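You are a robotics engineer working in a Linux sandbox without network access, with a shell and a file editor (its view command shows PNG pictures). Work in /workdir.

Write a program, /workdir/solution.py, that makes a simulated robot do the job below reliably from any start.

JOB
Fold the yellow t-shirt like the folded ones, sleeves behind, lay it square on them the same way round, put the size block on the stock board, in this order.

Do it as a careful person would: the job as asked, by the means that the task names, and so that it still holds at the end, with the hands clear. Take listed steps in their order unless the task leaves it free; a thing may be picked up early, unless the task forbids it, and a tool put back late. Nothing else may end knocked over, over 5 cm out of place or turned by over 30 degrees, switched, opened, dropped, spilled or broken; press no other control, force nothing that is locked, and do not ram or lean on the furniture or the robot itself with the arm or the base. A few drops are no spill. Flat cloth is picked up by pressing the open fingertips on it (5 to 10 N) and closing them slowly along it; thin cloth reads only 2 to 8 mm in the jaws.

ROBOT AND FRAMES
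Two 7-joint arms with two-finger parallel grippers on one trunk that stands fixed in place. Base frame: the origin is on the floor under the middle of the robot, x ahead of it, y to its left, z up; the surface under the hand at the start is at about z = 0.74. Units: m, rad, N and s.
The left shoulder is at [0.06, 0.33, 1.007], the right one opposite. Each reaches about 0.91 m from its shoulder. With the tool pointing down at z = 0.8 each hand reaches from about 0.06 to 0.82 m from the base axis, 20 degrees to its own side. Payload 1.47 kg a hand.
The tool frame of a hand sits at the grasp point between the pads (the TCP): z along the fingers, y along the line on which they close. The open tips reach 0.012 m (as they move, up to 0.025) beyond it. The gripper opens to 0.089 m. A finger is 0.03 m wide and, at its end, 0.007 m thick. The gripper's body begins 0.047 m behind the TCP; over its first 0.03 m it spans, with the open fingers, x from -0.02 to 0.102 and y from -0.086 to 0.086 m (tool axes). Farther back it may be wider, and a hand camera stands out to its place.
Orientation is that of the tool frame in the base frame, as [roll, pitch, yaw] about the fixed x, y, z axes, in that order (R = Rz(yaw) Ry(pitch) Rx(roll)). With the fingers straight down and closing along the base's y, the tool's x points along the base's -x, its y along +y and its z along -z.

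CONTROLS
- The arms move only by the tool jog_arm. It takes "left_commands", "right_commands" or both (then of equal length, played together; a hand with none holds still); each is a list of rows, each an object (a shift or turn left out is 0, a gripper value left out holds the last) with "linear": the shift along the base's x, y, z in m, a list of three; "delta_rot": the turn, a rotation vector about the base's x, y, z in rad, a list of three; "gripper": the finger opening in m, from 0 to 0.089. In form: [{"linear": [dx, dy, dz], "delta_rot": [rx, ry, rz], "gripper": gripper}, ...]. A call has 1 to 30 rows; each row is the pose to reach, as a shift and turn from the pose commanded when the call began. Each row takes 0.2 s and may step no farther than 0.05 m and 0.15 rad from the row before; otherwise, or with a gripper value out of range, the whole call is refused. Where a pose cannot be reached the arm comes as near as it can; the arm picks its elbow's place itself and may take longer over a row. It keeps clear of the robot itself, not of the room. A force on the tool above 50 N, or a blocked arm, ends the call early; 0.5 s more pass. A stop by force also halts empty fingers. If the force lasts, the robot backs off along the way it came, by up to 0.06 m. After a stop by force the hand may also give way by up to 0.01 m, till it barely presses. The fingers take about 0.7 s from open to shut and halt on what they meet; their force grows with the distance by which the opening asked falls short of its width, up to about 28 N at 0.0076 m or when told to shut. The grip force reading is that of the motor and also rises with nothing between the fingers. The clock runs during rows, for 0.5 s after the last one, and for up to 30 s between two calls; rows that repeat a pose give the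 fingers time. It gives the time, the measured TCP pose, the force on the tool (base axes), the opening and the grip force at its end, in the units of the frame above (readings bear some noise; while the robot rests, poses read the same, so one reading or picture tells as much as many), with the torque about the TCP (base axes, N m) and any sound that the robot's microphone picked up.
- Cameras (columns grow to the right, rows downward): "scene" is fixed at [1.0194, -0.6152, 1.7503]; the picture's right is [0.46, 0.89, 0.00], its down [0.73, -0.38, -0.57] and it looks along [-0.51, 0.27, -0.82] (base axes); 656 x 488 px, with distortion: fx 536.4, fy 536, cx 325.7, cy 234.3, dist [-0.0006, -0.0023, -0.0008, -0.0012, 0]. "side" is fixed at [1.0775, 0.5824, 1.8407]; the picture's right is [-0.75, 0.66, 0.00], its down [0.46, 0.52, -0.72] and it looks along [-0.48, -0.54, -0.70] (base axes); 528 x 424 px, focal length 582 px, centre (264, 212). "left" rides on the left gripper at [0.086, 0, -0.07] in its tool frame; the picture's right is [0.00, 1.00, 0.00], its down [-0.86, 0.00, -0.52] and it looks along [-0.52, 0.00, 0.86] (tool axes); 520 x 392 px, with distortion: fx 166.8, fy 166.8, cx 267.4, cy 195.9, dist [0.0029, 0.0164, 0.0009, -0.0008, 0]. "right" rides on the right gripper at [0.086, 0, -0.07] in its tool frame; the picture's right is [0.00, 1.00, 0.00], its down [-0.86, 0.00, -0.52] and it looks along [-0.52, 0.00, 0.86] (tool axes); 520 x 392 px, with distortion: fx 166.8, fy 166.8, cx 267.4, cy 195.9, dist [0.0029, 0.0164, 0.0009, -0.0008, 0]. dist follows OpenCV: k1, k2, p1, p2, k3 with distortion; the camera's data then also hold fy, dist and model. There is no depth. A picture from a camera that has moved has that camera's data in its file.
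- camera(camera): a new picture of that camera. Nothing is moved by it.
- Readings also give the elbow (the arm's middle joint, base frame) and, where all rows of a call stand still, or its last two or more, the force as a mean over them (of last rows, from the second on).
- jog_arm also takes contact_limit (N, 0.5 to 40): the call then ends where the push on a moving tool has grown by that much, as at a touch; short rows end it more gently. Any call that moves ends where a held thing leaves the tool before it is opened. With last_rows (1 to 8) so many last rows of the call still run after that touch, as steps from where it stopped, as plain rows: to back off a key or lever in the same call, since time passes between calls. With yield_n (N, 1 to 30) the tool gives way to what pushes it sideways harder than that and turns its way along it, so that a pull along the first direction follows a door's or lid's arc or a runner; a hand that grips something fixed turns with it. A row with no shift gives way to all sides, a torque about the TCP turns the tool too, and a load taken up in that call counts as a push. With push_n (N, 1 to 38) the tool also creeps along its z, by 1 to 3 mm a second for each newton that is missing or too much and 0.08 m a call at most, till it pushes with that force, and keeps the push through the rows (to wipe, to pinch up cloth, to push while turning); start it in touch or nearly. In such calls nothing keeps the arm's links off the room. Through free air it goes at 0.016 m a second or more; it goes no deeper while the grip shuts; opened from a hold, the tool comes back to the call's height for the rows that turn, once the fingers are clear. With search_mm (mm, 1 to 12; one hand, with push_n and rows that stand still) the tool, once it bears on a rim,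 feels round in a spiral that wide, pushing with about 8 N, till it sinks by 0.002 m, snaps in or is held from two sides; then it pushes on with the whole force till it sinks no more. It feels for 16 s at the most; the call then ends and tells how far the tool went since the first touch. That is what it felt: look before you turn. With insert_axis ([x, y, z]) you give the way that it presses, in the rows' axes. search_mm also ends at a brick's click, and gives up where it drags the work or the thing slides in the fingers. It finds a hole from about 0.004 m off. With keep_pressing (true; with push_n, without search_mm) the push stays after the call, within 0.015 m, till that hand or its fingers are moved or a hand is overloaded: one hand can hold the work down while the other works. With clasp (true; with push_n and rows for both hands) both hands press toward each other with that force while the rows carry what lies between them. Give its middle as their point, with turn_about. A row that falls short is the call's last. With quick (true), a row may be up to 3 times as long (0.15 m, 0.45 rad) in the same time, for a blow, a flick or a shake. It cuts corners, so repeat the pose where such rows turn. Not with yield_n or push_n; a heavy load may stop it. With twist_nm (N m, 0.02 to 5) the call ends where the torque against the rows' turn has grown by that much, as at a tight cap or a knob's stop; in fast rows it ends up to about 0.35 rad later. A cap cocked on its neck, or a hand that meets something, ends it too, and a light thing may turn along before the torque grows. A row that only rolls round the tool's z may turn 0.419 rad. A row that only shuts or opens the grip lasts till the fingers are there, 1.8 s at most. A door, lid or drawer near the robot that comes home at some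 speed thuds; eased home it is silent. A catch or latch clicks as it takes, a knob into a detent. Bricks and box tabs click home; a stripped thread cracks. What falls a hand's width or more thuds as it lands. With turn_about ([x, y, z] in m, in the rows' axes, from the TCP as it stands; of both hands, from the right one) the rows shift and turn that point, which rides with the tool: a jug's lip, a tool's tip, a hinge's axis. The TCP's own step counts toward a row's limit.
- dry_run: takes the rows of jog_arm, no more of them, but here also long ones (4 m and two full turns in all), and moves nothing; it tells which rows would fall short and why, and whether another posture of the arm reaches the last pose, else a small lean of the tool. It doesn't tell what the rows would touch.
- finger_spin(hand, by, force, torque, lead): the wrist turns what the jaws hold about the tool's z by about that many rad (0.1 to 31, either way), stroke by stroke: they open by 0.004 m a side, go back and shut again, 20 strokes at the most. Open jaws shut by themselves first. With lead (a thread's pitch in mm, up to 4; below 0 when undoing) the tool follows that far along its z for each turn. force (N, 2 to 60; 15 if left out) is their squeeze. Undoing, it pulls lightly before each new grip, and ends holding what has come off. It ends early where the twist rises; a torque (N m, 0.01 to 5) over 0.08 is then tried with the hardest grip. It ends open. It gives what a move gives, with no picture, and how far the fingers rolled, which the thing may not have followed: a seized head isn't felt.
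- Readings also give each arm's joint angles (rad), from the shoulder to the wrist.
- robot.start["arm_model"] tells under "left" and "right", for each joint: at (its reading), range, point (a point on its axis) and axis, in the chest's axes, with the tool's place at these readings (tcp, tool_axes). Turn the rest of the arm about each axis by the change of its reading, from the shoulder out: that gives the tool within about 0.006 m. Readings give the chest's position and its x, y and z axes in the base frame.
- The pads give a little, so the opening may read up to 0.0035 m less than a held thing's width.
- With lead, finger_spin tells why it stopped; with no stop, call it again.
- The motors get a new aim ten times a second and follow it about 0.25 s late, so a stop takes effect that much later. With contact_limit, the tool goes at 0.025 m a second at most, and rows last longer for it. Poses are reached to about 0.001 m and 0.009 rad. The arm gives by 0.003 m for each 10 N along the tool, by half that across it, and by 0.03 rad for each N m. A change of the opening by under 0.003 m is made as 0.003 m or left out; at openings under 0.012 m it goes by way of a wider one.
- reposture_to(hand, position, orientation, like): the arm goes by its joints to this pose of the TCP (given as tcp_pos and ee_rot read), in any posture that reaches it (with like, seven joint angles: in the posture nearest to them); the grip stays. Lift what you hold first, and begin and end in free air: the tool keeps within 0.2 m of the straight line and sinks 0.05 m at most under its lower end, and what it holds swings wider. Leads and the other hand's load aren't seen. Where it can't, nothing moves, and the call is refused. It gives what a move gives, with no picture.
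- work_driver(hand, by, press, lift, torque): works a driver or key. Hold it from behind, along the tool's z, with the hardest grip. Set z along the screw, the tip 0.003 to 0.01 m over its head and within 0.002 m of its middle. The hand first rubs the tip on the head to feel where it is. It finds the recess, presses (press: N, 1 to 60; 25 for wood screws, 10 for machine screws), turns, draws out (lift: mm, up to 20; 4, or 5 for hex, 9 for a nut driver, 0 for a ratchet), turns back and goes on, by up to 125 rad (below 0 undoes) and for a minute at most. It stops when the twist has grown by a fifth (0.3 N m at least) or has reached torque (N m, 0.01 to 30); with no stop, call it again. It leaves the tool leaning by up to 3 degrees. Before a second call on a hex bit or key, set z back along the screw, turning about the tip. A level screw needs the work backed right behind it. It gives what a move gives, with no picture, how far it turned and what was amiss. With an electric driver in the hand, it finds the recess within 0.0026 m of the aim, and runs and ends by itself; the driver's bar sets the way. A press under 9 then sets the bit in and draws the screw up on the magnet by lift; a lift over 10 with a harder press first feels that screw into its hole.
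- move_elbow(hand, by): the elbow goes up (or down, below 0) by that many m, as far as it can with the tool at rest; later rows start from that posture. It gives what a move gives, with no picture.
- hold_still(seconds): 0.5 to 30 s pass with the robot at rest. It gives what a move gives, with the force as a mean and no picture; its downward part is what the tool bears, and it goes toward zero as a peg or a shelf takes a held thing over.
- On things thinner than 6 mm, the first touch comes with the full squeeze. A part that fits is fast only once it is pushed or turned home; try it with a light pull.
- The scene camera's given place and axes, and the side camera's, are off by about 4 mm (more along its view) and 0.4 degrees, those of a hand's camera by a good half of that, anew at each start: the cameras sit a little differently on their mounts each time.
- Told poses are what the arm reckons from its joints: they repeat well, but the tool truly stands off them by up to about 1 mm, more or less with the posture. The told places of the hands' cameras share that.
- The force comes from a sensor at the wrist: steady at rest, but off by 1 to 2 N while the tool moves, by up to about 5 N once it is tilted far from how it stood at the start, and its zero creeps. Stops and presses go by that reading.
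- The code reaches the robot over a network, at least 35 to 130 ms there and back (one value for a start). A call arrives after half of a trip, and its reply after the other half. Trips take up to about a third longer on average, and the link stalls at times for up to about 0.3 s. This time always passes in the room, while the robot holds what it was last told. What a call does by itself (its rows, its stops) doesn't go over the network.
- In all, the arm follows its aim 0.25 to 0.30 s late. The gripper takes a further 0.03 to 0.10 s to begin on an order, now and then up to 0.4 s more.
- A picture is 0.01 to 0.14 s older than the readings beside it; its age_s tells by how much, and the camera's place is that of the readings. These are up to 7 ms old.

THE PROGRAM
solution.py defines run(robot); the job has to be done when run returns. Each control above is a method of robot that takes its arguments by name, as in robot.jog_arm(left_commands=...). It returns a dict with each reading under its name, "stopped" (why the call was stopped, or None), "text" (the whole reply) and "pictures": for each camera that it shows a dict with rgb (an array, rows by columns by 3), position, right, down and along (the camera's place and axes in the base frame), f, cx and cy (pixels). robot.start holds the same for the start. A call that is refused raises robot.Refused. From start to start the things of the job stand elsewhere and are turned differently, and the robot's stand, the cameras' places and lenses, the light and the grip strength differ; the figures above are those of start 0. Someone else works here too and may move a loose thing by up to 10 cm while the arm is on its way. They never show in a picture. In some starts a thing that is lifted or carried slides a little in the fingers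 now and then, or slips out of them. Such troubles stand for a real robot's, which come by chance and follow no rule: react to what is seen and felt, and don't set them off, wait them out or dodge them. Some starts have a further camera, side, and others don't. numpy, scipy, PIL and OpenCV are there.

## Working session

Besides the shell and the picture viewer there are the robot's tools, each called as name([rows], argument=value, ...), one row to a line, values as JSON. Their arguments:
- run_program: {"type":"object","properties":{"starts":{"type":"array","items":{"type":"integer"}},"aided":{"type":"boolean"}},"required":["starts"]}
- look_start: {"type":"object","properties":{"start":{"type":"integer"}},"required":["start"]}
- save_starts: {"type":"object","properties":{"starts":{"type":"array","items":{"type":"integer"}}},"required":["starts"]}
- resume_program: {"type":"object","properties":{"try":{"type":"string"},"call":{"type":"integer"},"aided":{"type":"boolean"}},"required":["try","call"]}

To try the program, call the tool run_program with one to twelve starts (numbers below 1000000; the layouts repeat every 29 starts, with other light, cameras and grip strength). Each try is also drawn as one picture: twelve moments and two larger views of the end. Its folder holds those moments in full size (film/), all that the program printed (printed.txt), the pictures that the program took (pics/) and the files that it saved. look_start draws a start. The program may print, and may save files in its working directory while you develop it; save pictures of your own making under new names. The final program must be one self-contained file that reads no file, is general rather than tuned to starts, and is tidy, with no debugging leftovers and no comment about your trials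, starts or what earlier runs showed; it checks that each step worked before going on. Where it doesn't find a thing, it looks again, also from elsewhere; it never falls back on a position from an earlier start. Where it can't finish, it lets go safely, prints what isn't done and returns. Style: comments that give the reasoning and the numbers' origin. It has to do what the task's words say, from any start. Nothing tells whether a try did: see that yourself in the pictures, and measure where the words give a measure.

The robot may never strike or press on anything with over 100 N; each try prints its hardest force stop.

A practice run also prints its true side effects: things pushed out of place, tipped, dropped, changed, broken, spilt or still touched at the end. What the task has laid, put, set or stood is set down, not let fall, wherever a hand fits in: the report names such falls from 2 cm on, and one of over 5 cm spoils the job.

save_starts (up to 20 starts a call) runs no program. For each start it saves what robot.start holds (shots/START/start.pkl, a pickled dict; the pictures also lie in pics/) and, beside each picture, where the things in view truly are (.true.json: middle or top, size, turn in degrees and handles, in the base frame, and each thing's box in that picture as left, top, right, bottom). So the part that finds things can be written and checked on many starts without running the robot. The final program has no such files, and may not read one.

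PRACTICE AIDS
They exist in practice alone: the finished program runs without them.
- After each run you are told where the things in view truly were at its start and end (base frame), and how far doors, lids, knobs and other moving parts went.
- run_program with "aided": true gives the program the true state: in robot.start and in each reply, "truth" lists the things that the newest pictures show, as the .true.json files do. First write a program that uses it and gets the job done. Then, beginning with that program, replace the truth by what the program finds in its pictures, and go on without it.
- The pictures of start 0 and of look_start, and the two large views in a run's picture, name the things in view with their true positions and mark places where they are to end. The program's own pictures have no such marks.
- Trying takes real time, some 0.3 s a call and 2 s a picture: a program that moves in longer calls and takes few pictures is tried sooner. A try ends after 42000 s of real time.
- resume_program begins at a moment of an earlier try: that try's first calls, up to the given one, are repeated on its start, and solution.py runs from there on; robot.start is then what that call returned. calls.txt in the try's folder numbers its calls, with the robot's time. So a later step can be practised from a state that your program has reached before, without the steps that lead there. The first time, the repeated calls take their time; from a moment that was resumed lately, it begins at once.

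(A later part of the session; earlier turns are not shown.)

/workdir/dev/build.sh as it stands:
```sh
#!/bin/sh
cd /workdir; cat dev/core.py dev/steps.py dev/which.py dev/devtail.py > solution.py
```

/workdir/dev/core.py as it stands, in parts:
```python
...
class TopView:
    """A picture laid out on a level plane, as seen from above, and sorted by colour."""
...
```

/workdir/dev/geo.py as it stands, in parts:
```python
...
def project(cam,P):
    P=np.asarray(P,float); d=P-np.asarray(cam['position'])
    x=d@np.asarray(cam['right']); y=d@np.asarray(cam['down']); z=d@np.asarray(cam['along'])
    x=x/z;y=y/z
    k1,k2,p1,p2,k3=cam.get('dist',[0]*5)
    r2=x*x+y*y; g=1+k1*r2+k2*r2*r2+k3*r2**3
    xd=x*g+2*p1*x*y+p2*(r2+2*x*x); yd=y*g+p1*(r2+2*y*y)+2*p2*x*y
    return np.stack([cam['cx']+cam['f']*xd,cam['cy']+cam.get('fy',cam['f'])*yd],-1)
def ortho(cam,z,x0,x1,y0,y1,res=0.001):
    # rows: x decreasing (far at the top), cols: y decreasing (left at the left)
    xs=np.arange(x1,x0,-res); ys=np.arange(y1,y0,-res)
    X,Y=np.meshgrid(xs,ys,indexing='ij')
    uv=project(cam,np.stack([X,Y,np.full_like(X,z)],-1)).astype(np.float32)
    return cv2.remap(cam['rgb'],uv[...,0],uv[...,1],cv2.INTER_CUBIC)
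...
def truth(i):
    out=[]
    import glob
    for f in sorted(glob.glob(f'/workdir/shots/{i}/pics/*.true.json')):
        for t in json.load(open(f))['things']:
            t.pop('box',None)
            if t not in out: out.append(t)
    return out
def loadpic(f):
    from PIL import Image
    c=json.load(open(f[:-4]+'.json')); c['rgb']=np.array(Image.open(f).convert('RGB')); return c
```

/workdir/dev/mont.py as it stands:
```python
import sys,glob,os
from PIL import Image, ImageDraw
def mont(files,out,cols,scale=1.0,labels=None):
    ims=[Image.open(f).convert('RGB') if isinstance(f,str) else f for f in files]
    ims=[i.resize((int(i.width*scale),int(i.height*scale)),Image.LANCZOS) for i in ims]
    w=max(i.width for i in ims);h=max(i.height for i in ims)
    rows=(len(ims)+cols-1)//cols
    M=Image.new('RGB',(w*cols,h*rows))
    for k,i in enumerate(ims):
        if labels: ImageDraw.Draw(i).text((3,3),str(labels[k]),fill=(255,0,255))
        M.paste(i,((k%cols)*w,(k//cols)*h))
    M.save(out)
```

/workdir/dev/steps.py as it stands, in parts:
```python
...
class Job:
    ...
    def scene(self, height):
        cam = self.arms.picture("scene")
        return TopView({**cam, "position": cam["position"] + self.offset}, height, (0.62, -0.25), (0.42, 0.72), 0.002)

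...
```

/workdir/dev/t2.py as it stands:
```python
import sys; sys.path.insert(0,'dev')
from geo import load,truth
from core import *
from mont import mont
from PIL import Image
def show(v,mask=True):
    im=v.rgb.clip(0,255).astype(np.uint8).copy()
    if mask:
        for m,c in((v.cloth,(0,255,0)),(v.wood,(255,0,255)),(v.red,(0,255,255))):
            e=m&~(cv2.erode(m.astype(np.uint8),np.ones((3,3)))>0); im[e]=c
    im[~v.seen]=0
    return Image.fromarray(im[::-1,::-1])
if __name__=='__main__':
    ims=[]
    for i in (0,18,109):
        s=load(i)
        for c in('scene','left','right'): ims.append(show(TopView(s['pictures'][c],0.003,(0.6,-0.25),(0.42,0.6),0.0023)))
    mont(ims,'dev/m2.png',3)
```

```bash
cd /workdir
cat > dev/sv.py <<'E'
"""sv.py RUN cam idx[,idx..] start... : the idx-th pictures of a camera as top views -> dev/m2.png. env BOX RES Z COLS RAW"""
import sys,glob,os; sys.path.insert(0,'/workdir/dev')
from mont import mont
from geo import *
from PIL import Image
run,cam,idx=sys.argv[1:4]; idx=[int(k) for k in idx.split(',')]
box=eval(os.environ.get('BOX','(0.26,0.86,-0.33,0.30)')); res=float(os.environ.get('RES',0.0016)); z=float(os.environ.get('Z',0.745))
ims=[];labs=[]
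for st in sys.argv[4:]:
    d=f'/workdir/runs/{run}_start{st}'; fs=sorted(glob.glob(f'{d}/pics/*_{cam}.png'))
    T=truth(int(st)%29); y0=[t for t in T if t['name']=='yellow t-shirt'][0]['centre'][1]; x0=0
    if os.environ.get('PILE'): b=[t for t in T if t['name']=='stock board'][0]; x0,y0=b.get('top',b.get('centre'))[:2]; x0+=0.036
    for k in idx:
        if k>=len(fs): ims.append(Image.new('RGB',(10,10))); labs.append(''); continue
        c=loadpic(fs[k])
        if os.environ.get('RAW'):
            im=Image.fromarray(c['rgb']); cr=eval(os.environ['RAW']); im=im.crop(cr[:4]); im=im.resize((int(im.width*cr[4]),int(im.height*cr[4])),Image.LANCZOS)
        else:
            B=(box[0]+x0,box[1]+x0,box[2]+y0,box[3]+y0); a=ortho(c,z,*B,res).copy()
            for x in np.arange(0.2,1.05,0.1):
                for y in np.arange(-1.0,0.35,0.1): cv2.circle(a,(int(round((B[3]-y)/res)),int(round((B[1]-x)/res))),1,(0,255,255),-1)
            im=Image.fromarray(a)
        ims.append(im); labs.append(f'{st}/{os.path.basename(fs[k])[:3]} #{k}')
mont(ims,'/workdir/dev/m2.png',int(os.environ.get('COLS',4)),labels=labs)
E
S="13 3 7 19 11 18 26 10 2 5 20 16"; BOX="(0.34,0.84,-0.31,0.25)" RES=0.00145 python3 dev/sv.py 007 scene 9 $S; for i in $S; do echo "$i $(head -1 runs/007_start$i/log.txt | cut -c8-40) $(grep 'pinched' runs/007_start$i/log.txt | grep -o 'w0.[0-9]*' | tr '\n' ' ')"; done
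```

```text
13 13 {'hem_in': '0.019', 'sh_in': ' w0.0000 w0.0015 w0.0000 w0.0000 w0.0000 w0.0028 w0.0200 w0.0064 
3 3 {'hem_in': '0.015', 'sh_in': '0 w0.0000 w0.0021 w0.0016 w0.0000 w0.0023 w0.0036 w0.0203 w0.0057 
7 7 {'hem_in': '0.019', 'sh_in': '0 w0.0034 w0.0015 w0.0015 w0.0000 w0.0015 w0.0027 w0.0198 w0.0065 
19 19 {'hem_in': '0.015', 'sh_in': ' w0.0000 w0.0000 w0.0000 w0.0000 w0.0032 w0.0024 w0.0205 w0.0041 
11 11 {'hem_in': '0.019', 'sh_in': ' w0.0000 w0.0015 w0.0021 w0.0015 
18 18 {'hem_in': '0.015', 'sh_in': ' w0.0047 w0.0015 w0.0000 w0.0015 w0.0000 w0.0000 w0.0201 w0.0037 
26 26 {'hem_in': '0.019', 'sh_in': ' w0.0023 w0.0031 w0.0000 w0.0016 w0.0000 w0.0031 w0.0200 w0.0088 
10 10 {'hem_in': '0.015', 'sh_in': ' w0.0000 w0.0000 w0.0000 w0.0000 w0.0036 w0.0032 
2 2 {'hem_in': '0.019', 'sh_in': '0 w0.0036 w0.0020 w0.0000 w0.0020 w0.0000 w0.0020 w0.0200 w0.0065 
5 5 {'hem_in': '0.015', 'sh_in': '0 w0.0000 w0.0020 w0.0000 w0.0000 w0.0020 w0.0028 w0.0200 w0.0040 
20 20 {'hem_in': '0.019', 'sh_in': ' w0.0036 w0.0021 w0.0000 w0.0011 w0.0076 w0.0076 w0.0199 w0.0047 
16 16 {'hem_in': '0.015', 'sh_in': ' w0.0000 w0.0000 w0.0000 w0.0055 w0.0025 w0.0029 w0.0196 w0.0047 
```

View /workdir/dev/m2.png

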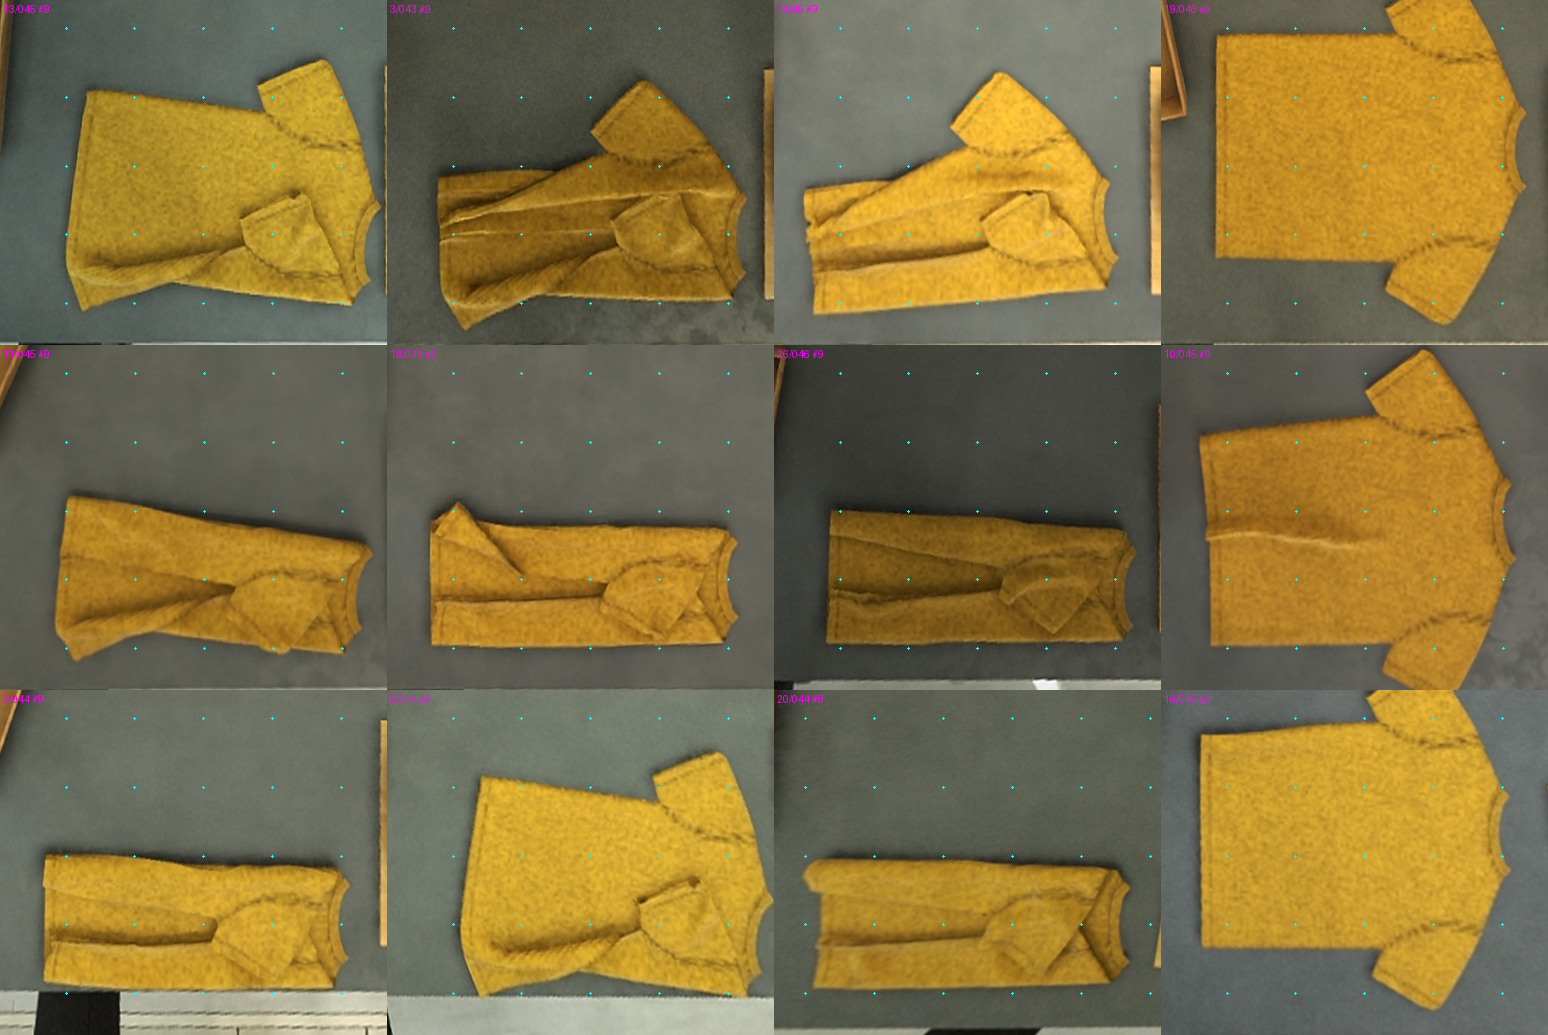

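```bash
cd /workdir; BOX="(0.26,0.88,-0.12,0.30)" RES=0.0016 COLS=6 python3 dev/sv.py 007 scene 10,11,12,13,14 2 20 26 18; python3 - <<'E'
import sys; sys.path.insert(0,'dev')
import os
os.system('BOX="(0.26,0.88,-0.2,0.30)" RES=0.0017 COLS=5 python3 dev/sv.py 007 scene 10,11,12,13,14 2 20 26 18')
E
head -c 1500 runs/007_start20/calls.txt; echo; sed -n 14,22p runs/007_start20/calls.txt | cut -c1-400; grep -A3 "hem\|folded F" runs/007_start20/log.txt | tail -22 | cut -c1-220
```

```text
1 0.1 s camera
2 0.2 s camera
3 3.1 s jog_arm
4 3.2 s camera
5 6.3 s jog_arm
6 8.1 s jog_arm
7 10.9 s jog_arm
8 11.9 s jog_arm
9 14.4 s jog_arm
10 14.4 s camera
11 17.8 s jog_arm
12 19.6 s jog_arm
13 22.6 s jog_arm
14 23.8 s jog_arm
15 25.4 s jog_arm
16 25.5 s camera
17 27.2 s jog_arm
18 27.3 s camera
19 27.4 s camera
20 31.0 s jog_arm
21 33.0 s jog_arm
22 35.5 s jog_arm
23 35.6 s camera
24 39.1 s jog_arm
25 39.2 s camera
26 40.8 s jog_arm
27 43.7 s jog_arm
28 43.7 s camera
29 46.6 s jog_arm
30 46.7 s camera
31 46.8 s camera
32 48.1 s jog_arm
33 50.2 s jog_arm
34 54.2 s jog_arm
35 54.2 s camera
36 55.8 s jog_arm
37 57.6 s jog_arm
38 57.7 s camera
39 60.9 s jog_arm
40 62.7 s jog_arm
41 65.7 s jog_arm
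42 66.8 s jog_arm
43 69.2 s jog_arm
44 69.3 s camera
45 72.1 s jog_arm
46 73.1 s jog_arm
47 77.2 s jog_arm
48 78.2 s jog_arm
49 80.5 s jog_arm
50 80.6 s camera
51 83.5 s jog_arm
52 83.6 s camera
53 83.6 s camera
54 84.8 s jog_arm
55 87.5 s jog_arm
56 89.8 s jog_arm
57 89.9 s camera
58 94.6 s jog_arm
59 94.7 s camera
60 96.5 s jog_arm
61 99.1 s jog_arm
62 99.2 s camera
63 101.5 s jog_arm
64 101.6 s camera
65 101.7 s camera
66 103.3 s jog_arm
67 103.4 s camera
68 104.6 s jog_arm
69 107.0 s jog_arm
70 110.6 s jog_arm
71 110.7 s camera
72 110.8 s camera
73 112.6 s jog_arm
74 112.7 s camera
75 112.7 s camera
76 114.5 s jog_arm
77 114.6 s camera
78 114.7 s camera
79 116.7 s jog_arm
80 118.6 s jog_arm
81 118.6 s camera
82 120.3 s jog_arm
83 120.4 s camera
84 120.4 s camera

14 23.8 s jog_arm
15 25.4 s jog_arm
16 25.5 s camera
17 27.2 s jog_arm
18 27.3 s camera
19 27.4 s camera
20 31.0 s jog_arm
21 33.0 s jog_arm
22 35.5 s jog_arm
[0 0s] 20 {'hem_in': '0.019', 'sh_in': '0.032', 'half_tilt': '0', 'half_wipe': '0.025'} ('side', 0.03, 0.09)
[4 3s] pile F(0.612,-0.735,-7.9) 0.215 0.176
[4 3s] survey F(0.631,-0.311,182.6) 0.444 [0.112,0.255] [-0.218,0.162] 0.350
[7 11s] slid l [0.526,-0.278,0.747] F[0, 1, 4] w0.0500 r [0.712,-0.449,0.743] F[-1, 0, 3] w0.0500
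--
[38 58s] folded F(0.498,-0.340,270.3) F(0.502,-0.330,269.5) 0.465 [0.186,0.186,0.184,0.182,0.182,0.182,0.182,0.18,0.178,0.174,0.172,0.17]
[41 66s] slid l [0.545,-0.263,0.749] F[0, 0, 2] w0.0304 r [0.479,-0.5,0.745] F[2, 0, 5] w0.0304
[44 69s] folded F(0.551,-0.341,225.0) F(0.545,-0.340,227.3) 0.453 [0.19,0.188,0.187,0.186,0.186,0.184,0.185,0.185,0.183,0.18,0.177,0.178]
[47 77s] slid l [0.653,-0.154,0.748] F[0, -1, 4] w0.0304 r [0.437,-0.27,0.745] F[1, -1, 4] w0.0304
[50 80s] folded F(0.601,-0.211,180.0) F(0.599,-0.211,179.6) 0.431 [0.19,0.19,0.188,0.188,0.186,0.186,0.184,0.182,0.18,0.178,0.174,0.174]
[55 88s] pinched l [0.421,-0.143,0.745] F[-2, 0, 6] w0.0076 r [0.418,-0.277,0.744] F[-1, 0, 5] w0.0076
[56 90s] dragged l [0.24,-0.139,0.781] F[0, 0, 0] w0.0068 r [0.237,-0.276,0.783] F[1, 0, 0] w0.0072
[57 90s] hem -0.033 -0.034 {'left': '[0.176,-0.068]', 'right': '[0.179,0.068]'}
[58 95s] folded over l [0.615,-0.143,0.765] F[0, 0, 0] w0.0068 r [0.616,-0.279,0.764] F[0, 0, 0] w0.0072
[62 99s] folded F(0.532,-0.210,-0.4) F(0.550,-0.215,-2.6) 0.229 [0.198,0.196,0.195,0.197,0.199,0.198,0.197,0.194,0.19,0.192,0.193,0.195]
[65 102s] BUNDLE
[69 107s] pinched l [0.36,-0.082,0.921] F[0, 0, 0] w0.0199 r [0.548,-0.285,0.749] F[0, -2, 8] w0.0047
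[76 114s] laid l [0.36,-0.082,0.921] F[0, 0, 0] w0.0199 r [0.602,-0.802,0.797] F[1, 1, 3] w0.0044
```

View /workdir/dev/m2.png

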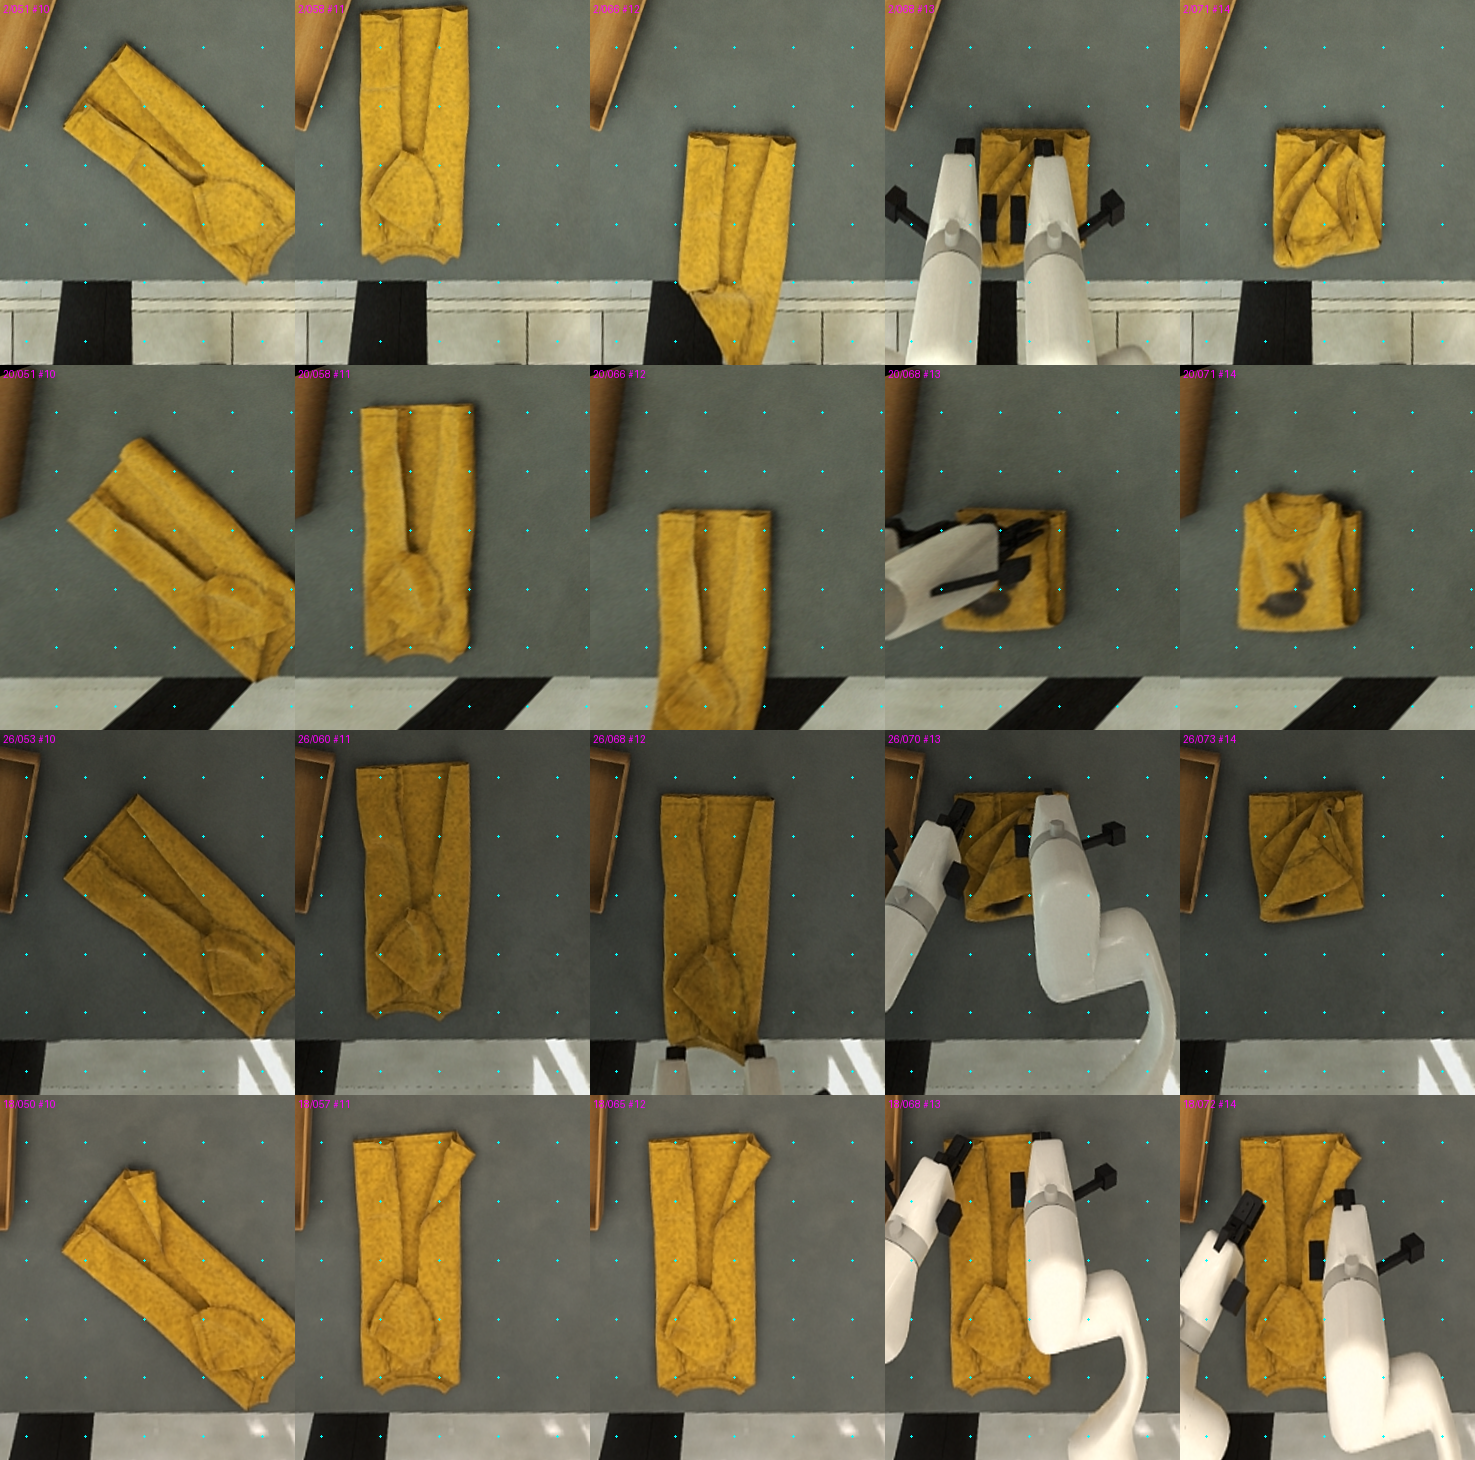

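```bash
cd /workdir; python3 - <<'E'
import sys,glob; sys.path.insert(0,'dev')
from mont import mont
from geo import *
from PIL import Image
d='runs/007_start20/pics/'
def crop(f,P,half,S=400):
    c=loadpic(f); u,v=project(c,P); r=half*c['f']/np.linalg.norm(np.array(c['position'])-P)
    return Image.fromarray(c['rgb']).crop((u-r,v-r,u+r,v+r)).resize((S,S),Image.LANCZOS)
sc=sorted(glob.glob(d+'*scene.png')); sd=sorted(glob.glob(d+'*side.png')); r=sorted(glob.glob(d+'*right.png'))
P=np.array([0.6,-0.62,0.79])
ims=[crop(f,P,0.22) for f in sc[15:19]]+[crop(f,P,0.22) for f in sd[2:6]]
c=loadpic(r[-3]); ims.append(Image.fromarray(ortho(c,0.755,0.39,0.71,-0.375,-0.055,0.0008)))
ims.append(crop(sd[1],np.array([0.55,-0.215,0.75]),0.18))
c=loadpic(r[1]); ims.append(Image.fromarray(ortho(c,0.782,0.45,0.77,-0.9,-0.58,0.0008)))
c=loadpic(r[-1]); ims.append(Image.fromarray(ortho(c,0.79,0.45,0.77,-0.92,-0.60,0.0008)))
mont(ims,'dev/m2.png',4)
E
```

```text
(no output)
```

View /workdir/dev/m2.png

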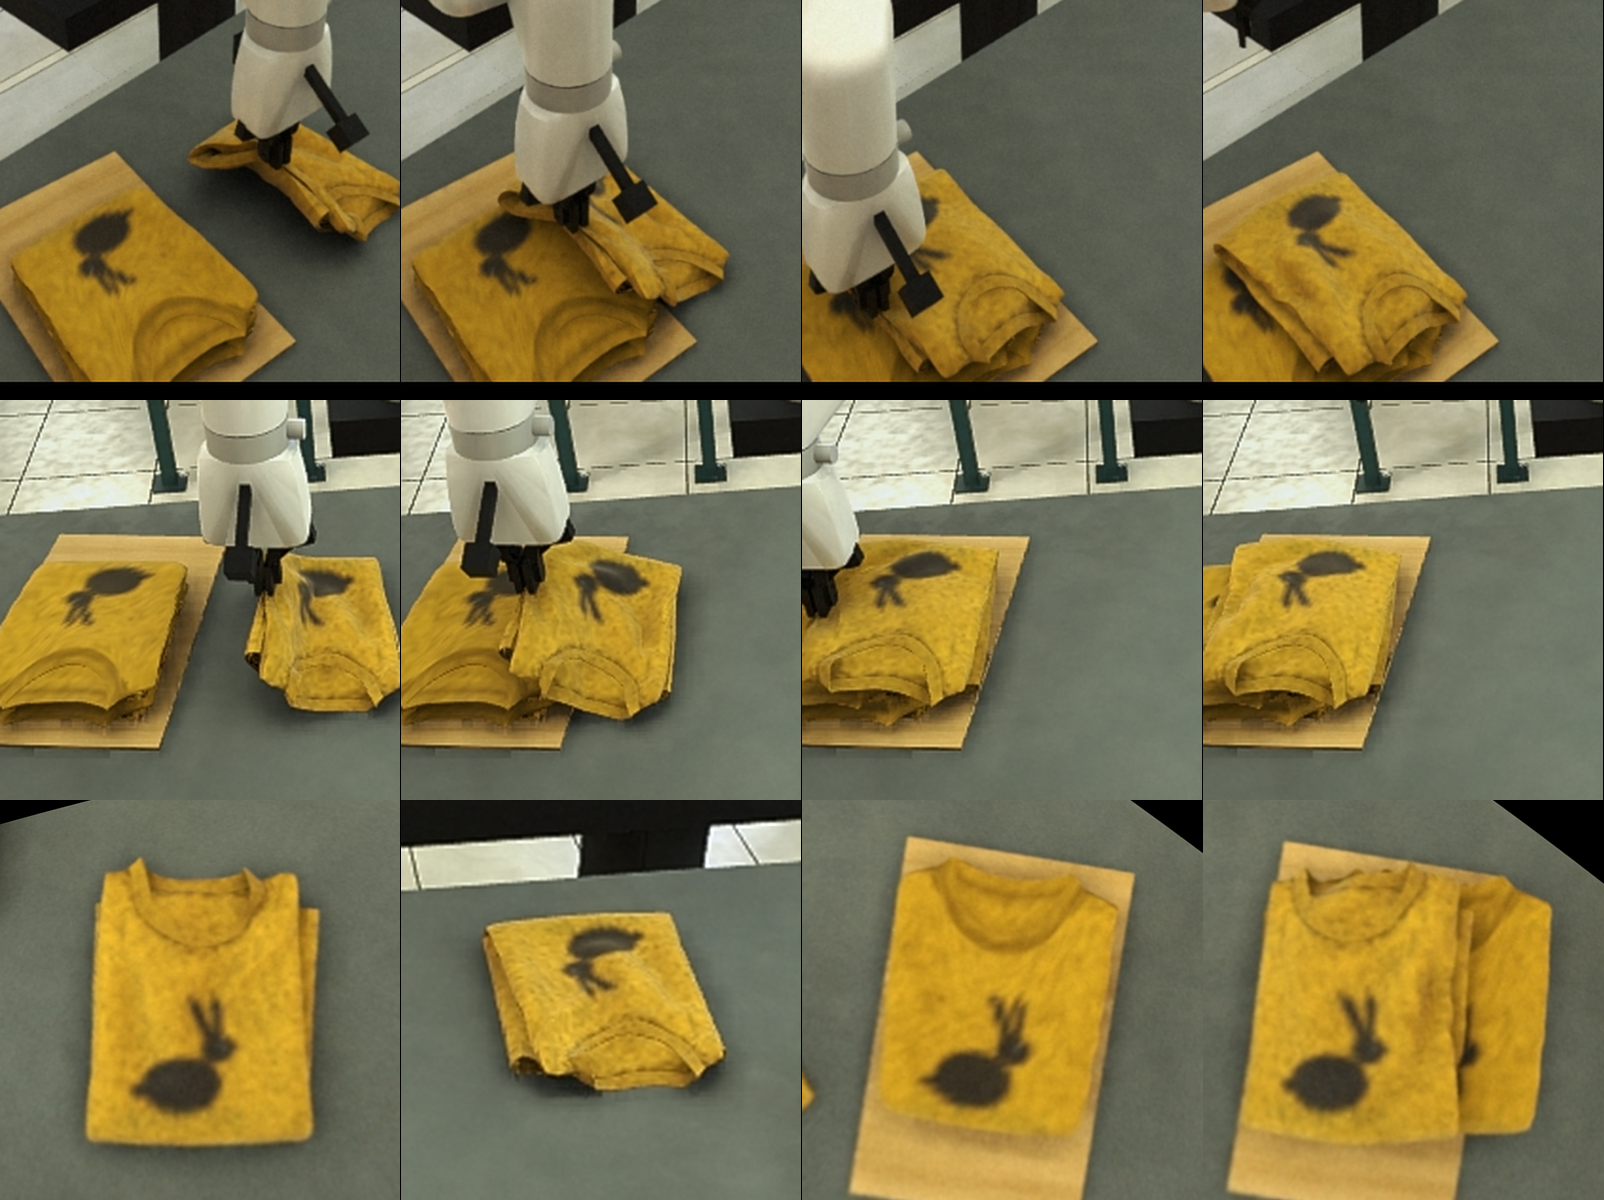

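```bash
cd /workdir; for i in 7 2 20 26 18 11; do echo "== $i"; grep "pile F\|near crease\|^\[38 .*folded F\|^\[50 .*folded F\|hover\| open \|far half" runs/007_start$i/log.txt | cut -c1-200 | sed 's/0\.\([0-9]\)/.\1/g'; done; grep -h " open " runs/007_start{13,3,19,10,5,16}/log.txt | cut -d' ' -f4- ; python3 - <<'E'
import sys,glob; sys.path.insert(0,'dev')
from geo import loadpic
from core import *
from t2 import show
from mont import mont
ims=[]
for i,k in ((7,4),(3,4),(20,9),(2,9)):
    c=loadpic(sorted(glob.glob(f'runs/007_start{i}/pics/*scene.png'))[k]); ims.append(show(TopView(c,0.003,(0.6,-0.3),(0.35,0.4),0.002)))
mont(ims,'dev/m2.png',4)
E
```

```text
== 7
[4 3s] pile F(.615,-.664,1.2) .220 .179
[10 15s] open F(.629,-.282,313.2) F(.621,-.282,313.3) [.001,.003,.005]
[16 25s] open F(.629,-.282,27.0) F(.626,-.279,271.9) [.004,.016,.029]
[18 27s] hover left [3.998,-14.443,.0] 191 [.001,.002]
[19 27s] hover right [5.239,-11.81,.0] 246 [.001,.002]
[23 33s] far half F(.509,-.292,271.9) F(.497,-.294,272.2) [.001,.004,.006]
[28 43s] far half F(.497,-.294,272.2) F(.498,-.293,272.1) [.002,.004,.006]
[28 43s] near crease [-.098,-.098,-.097,-.096,-.096,-.095,-.094,-.095,-.094,-.094,-.094,-.093]
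[30 47s] hover left [-.078,3.199,.0] 217 [.001,.001]
[31 47s] hover right [-.32,4.445,.0] 187 [.001,.001]
[38 59s] folded F(.498,-.290,272.1) F(.525,-.271,289.7) .460 [.192,.196,.196,.198,.198,.206,.217,.227,.286,.309,.331,.341]
[50 83s] folded F(.601,-.147,18.0) F(.602,-.154,179.3) .451 [.188,.192,.196,.204,.208,.214,.22,.224,.274,.292,.306,.318]
== 2
[4 3s] pile F(.666,-.563,1.4) .220 .179
[10 16s] open F(.686,-.188,225.7) F(.691,-.189,224.5) [.001,.005,.008]
[16 27s] open F(.686,-.188,27.0) F(.690,-.192,269.0) [.001,.005,.006]
[18 30s] hover left [-6.096,-4.638,.0] 212 [.001,.001]
[19 30s] hover right [-3.352,-7.121,.0] 201 [.001,.003]
[23 36s] far half F(.509,-.198,269.0) F(.498,-.195,27.1) [.001,.002,.002]
[28 43s] far half F(.498,-.195,27.1) F(.499,-.195,27.3) [.001,.002,.004]
[28 43s] near crease [-.094,-.094,-.098,-.098,-.098,-.097,-.097,-.097,-.097,-.097,-.097,-.097]
[30 46s] hover left [.452,5.523,.0] 218 [.001,.001]
[31 46s] hover right [4.117,-1.138,.0] 200 [.001,.002]
[38 57s] folded F(.501,-.193,27.3) F(.499,-.189,268.1) .440 [.188,.191,.192,.192,.19,.186,.182,.181,.179,.179,.179,.178]
[50 79s] folded F(.651,-.053,18.0) F(.653,-.059,179.2) .432 [.18,.182,.182,.182,.184,.182,.18,.176,.172,.172,.17,.168]
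== 20
[4 3s] pile F(.612,-.735,-7.9) .215 .176
[10 14s] open F(.635,-.346,226.3) F(.635,-.347,224.8) [.001,.003,.007]
[16 25s] open F(.635,-.346,27.0) F(.634,-.350,269.3) [.002,.11,.163]
[18 27s] hover left [-1.592,6.097,.0] 162 [.001,.002]
[23 36s] far half F(.505,-.347,269.3) F(.497,-.342,27.5) [.001,.002,.004]
[28 44s] far half F(.497,-.342,27.5) F(.497,-.342,27.3) [.001,.002,.005]
[28 44s] near crease [-.092,-.09,-.09,-.091,-.091,-.091,-.091,-.089,-.089,-.088,-.086,-.084]
[30 47s] hover left [1.941,3.367,.0] 208 [.001,.001]
[31 47s] hover right [-.967,1.235,.0] 195 [.001,.002]
[38 58s] folded F(.498,-.340,27.3) F(.502,-.330,269.5) .465 [.186,.186,.184,.182,.182,.182,.182,.18,.178,.174,.172,.17]
[50 80s] folded F(.601,-.211,18.0) F(.599,-.211,179.6) .431 [.19,.19,.188,.188,.186,.186,.184,.182,.18,.178,.174,.174]
== 26
[4 3s] pile F(.616,-.761,1.0) .217 .179
[10 15s] open F(.641,-.392,227.2) F(.645,-.399,225.8) [.001,.006,.009]
[16 26s] open F(.641,-.392,27.0) F(.641,-.408,269.6) [.002,.069,.119]
[18 27s] hover left [-6.664,4.39,.0] 135 [.001,.001]
[23 36s] far half F(.507,-.406,269.6) F(.493,-.401,269.3) [.001,.002,.003]
[28 44s] far half F(.493,-.401,269.3) F(.494,-.401,269.2) [.001,.002,.005]
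[28 44s] near crease [-.093,-.092,-.09,-.087,-.087,-.085,-.082,-.082,-.081,-.081,-.078,-.078]
[30 47s] hover left [-5.057,-3.294,.0] 211 [.001,.005]
[31 47s] hover right [-3.256,-1.287,.0] 187 [.001,.001]
[38 60s] folded F(.490,-.403,269.2) F(.494,-.404,268.4) .442 [.19,.187,.188,.186,.183,.18,.178,.176,.174,.17,.167,.166]
[50 83s] folded F(.600,-.257,18.0) F(.601,-.260,18.8) .434 [.192,.19,.186,.18,.176,.176,.176,.174,.172,.168,.168,.166]
== 18
[4 3s] pile F(.617,-.699,-.5) .216 .175
[10 14s] open F(.628,-.289,313.8) F(.624,-.288,315.0) [.001,.004,.008]
[16 24s] open F(.628,-.289,27.0) F(.626,-.290,271.2) [.003,.009,.018]
[18 26s] hover left [12.36,-7.818,.0] 189 [.001,.002]
[19 26s] hover right [5.491,-8.658,.0] 202 [.001,.003]
[23 32s] far half F(.508,-.298,271.2) F(.500,-.297,271.0) [.001,.003,.004]
[28 39s] far half F(.500,-.297,271.0) F(.501,-.296,27.9) [.001,.003,.004]
[28 39s] near crease [-.088,-.089,-.089,-.089,-.09,-.092,-.091,-.091,-.091,-.09,-.093,-.091]
[30 42s] hover left [-.325,2.71,.0] 206 [.001,.002]
[31 42s] hover right [-4.063,1.381,.0] 182 [.001,.003]
[38 54s] folded F(.499,-.294,27.9) F(.501,-.294,268.9) .442 [.202,.18,.178,.174,.175,.175,.175,.175,.173,.17,.169,.169]
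[50 76s] folded F(.602,-.154,18.0) F(.604,-.156,18.1) .440 [.2,.18,.176,.172,.17,.168,.168,.166,.168,.166,.166,.166]
== 11
[4 3s] pile F(.612,-.682,.7) .218 .178
[10 15s] open F(.628,-.285,221.6) F(.633,-.282,22.4) [.001,.005,.01]
[16 25s] open F(.628,-.285,27.0) F(.632,-.282,268.7) [.001,.004,.008]
[18 29s] hover left [1.952,-9.62,.0] 200 [.001,.001]
[19 29s] hover right [1.367,-8.035,.0] 205 [.001,.002]
[23 34s] far half F(.508,-.291,268.7) F(.511,-.323,26.9) [.001,.003,.004]
[28 44s] far half F(.511,-.323,26.9) F(.511,-.323,261.1) [.001,.003,.005]
[28 44s] near crease [-.153,-.152,-.131,-.11,-.099,-.097,-.096,-.096,-.096,-.096,-.096,-.094]
[30 48s] hover left [-2.284,-1.294,.0] 187 [.001,.001]
[31 48s] hover right [-1.86,1.485,.0] 146 [.001,.001]
[38 61s] folded F(.509,-.323,261.1) F(.499,-.320,264.6) .446 [.229,.211,.193,.179,.175,.173,.171,.171,.171,.176,.174,.166]
[50 84s] folded F(.595,-.150,18.0) F(.594,-.159,181.4) .439 [.238,.214,.194,.178,.173,.173,.169,.167,.165,.173,.17,.165]
F(0.629,-0.292,226.0) F(0.630,-0.293,225.0) [0.001,0.006,0.01]
F(0.629,-0.292,270.0) F(0.628,-0.294,269.8) [0.001,0.004,0.007]
F(0.627,-0.280,314.5) F(0.616,-0.279,315.1) [0.001,0.004,0.006]
F(0.627,-0.280,270.0) F(0.621,-0.280,271.1) [0.003,0.017,0.029]
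F(0.630,-0.304,223.9) F(0.621,-0.307,222.5) [0.002,0.004,0.006]
F(0.630,-0.304,270.0) F(0.621,-0.307,269.3) [0.002,0.005,0.006]
F(0.578,-0.388,-40.2) F(0.572,-0.388,-39.0) [0.001,0.005,0.008]
F(0.578,-0.388,-90.0) F(0.572,-0.387,-87.9) [0.004,0.011,0.021]
F(0.682,-0.289,313.9) F(0.682,-0.287,314.4) [0.001,0.004,0.006]
F(0.682,-0.289,270.0) F(0.681,-0.289,271.2) [0.003,0.005,0.006]
F(0.624,-0.289,225.1) F(0.625,-0.284,223.7) [0.002,0.006,0.011]
F(0.624,-0.289,270.0) F(0.623,-0.283,269.0) [0.001,0.007,0.009]
```

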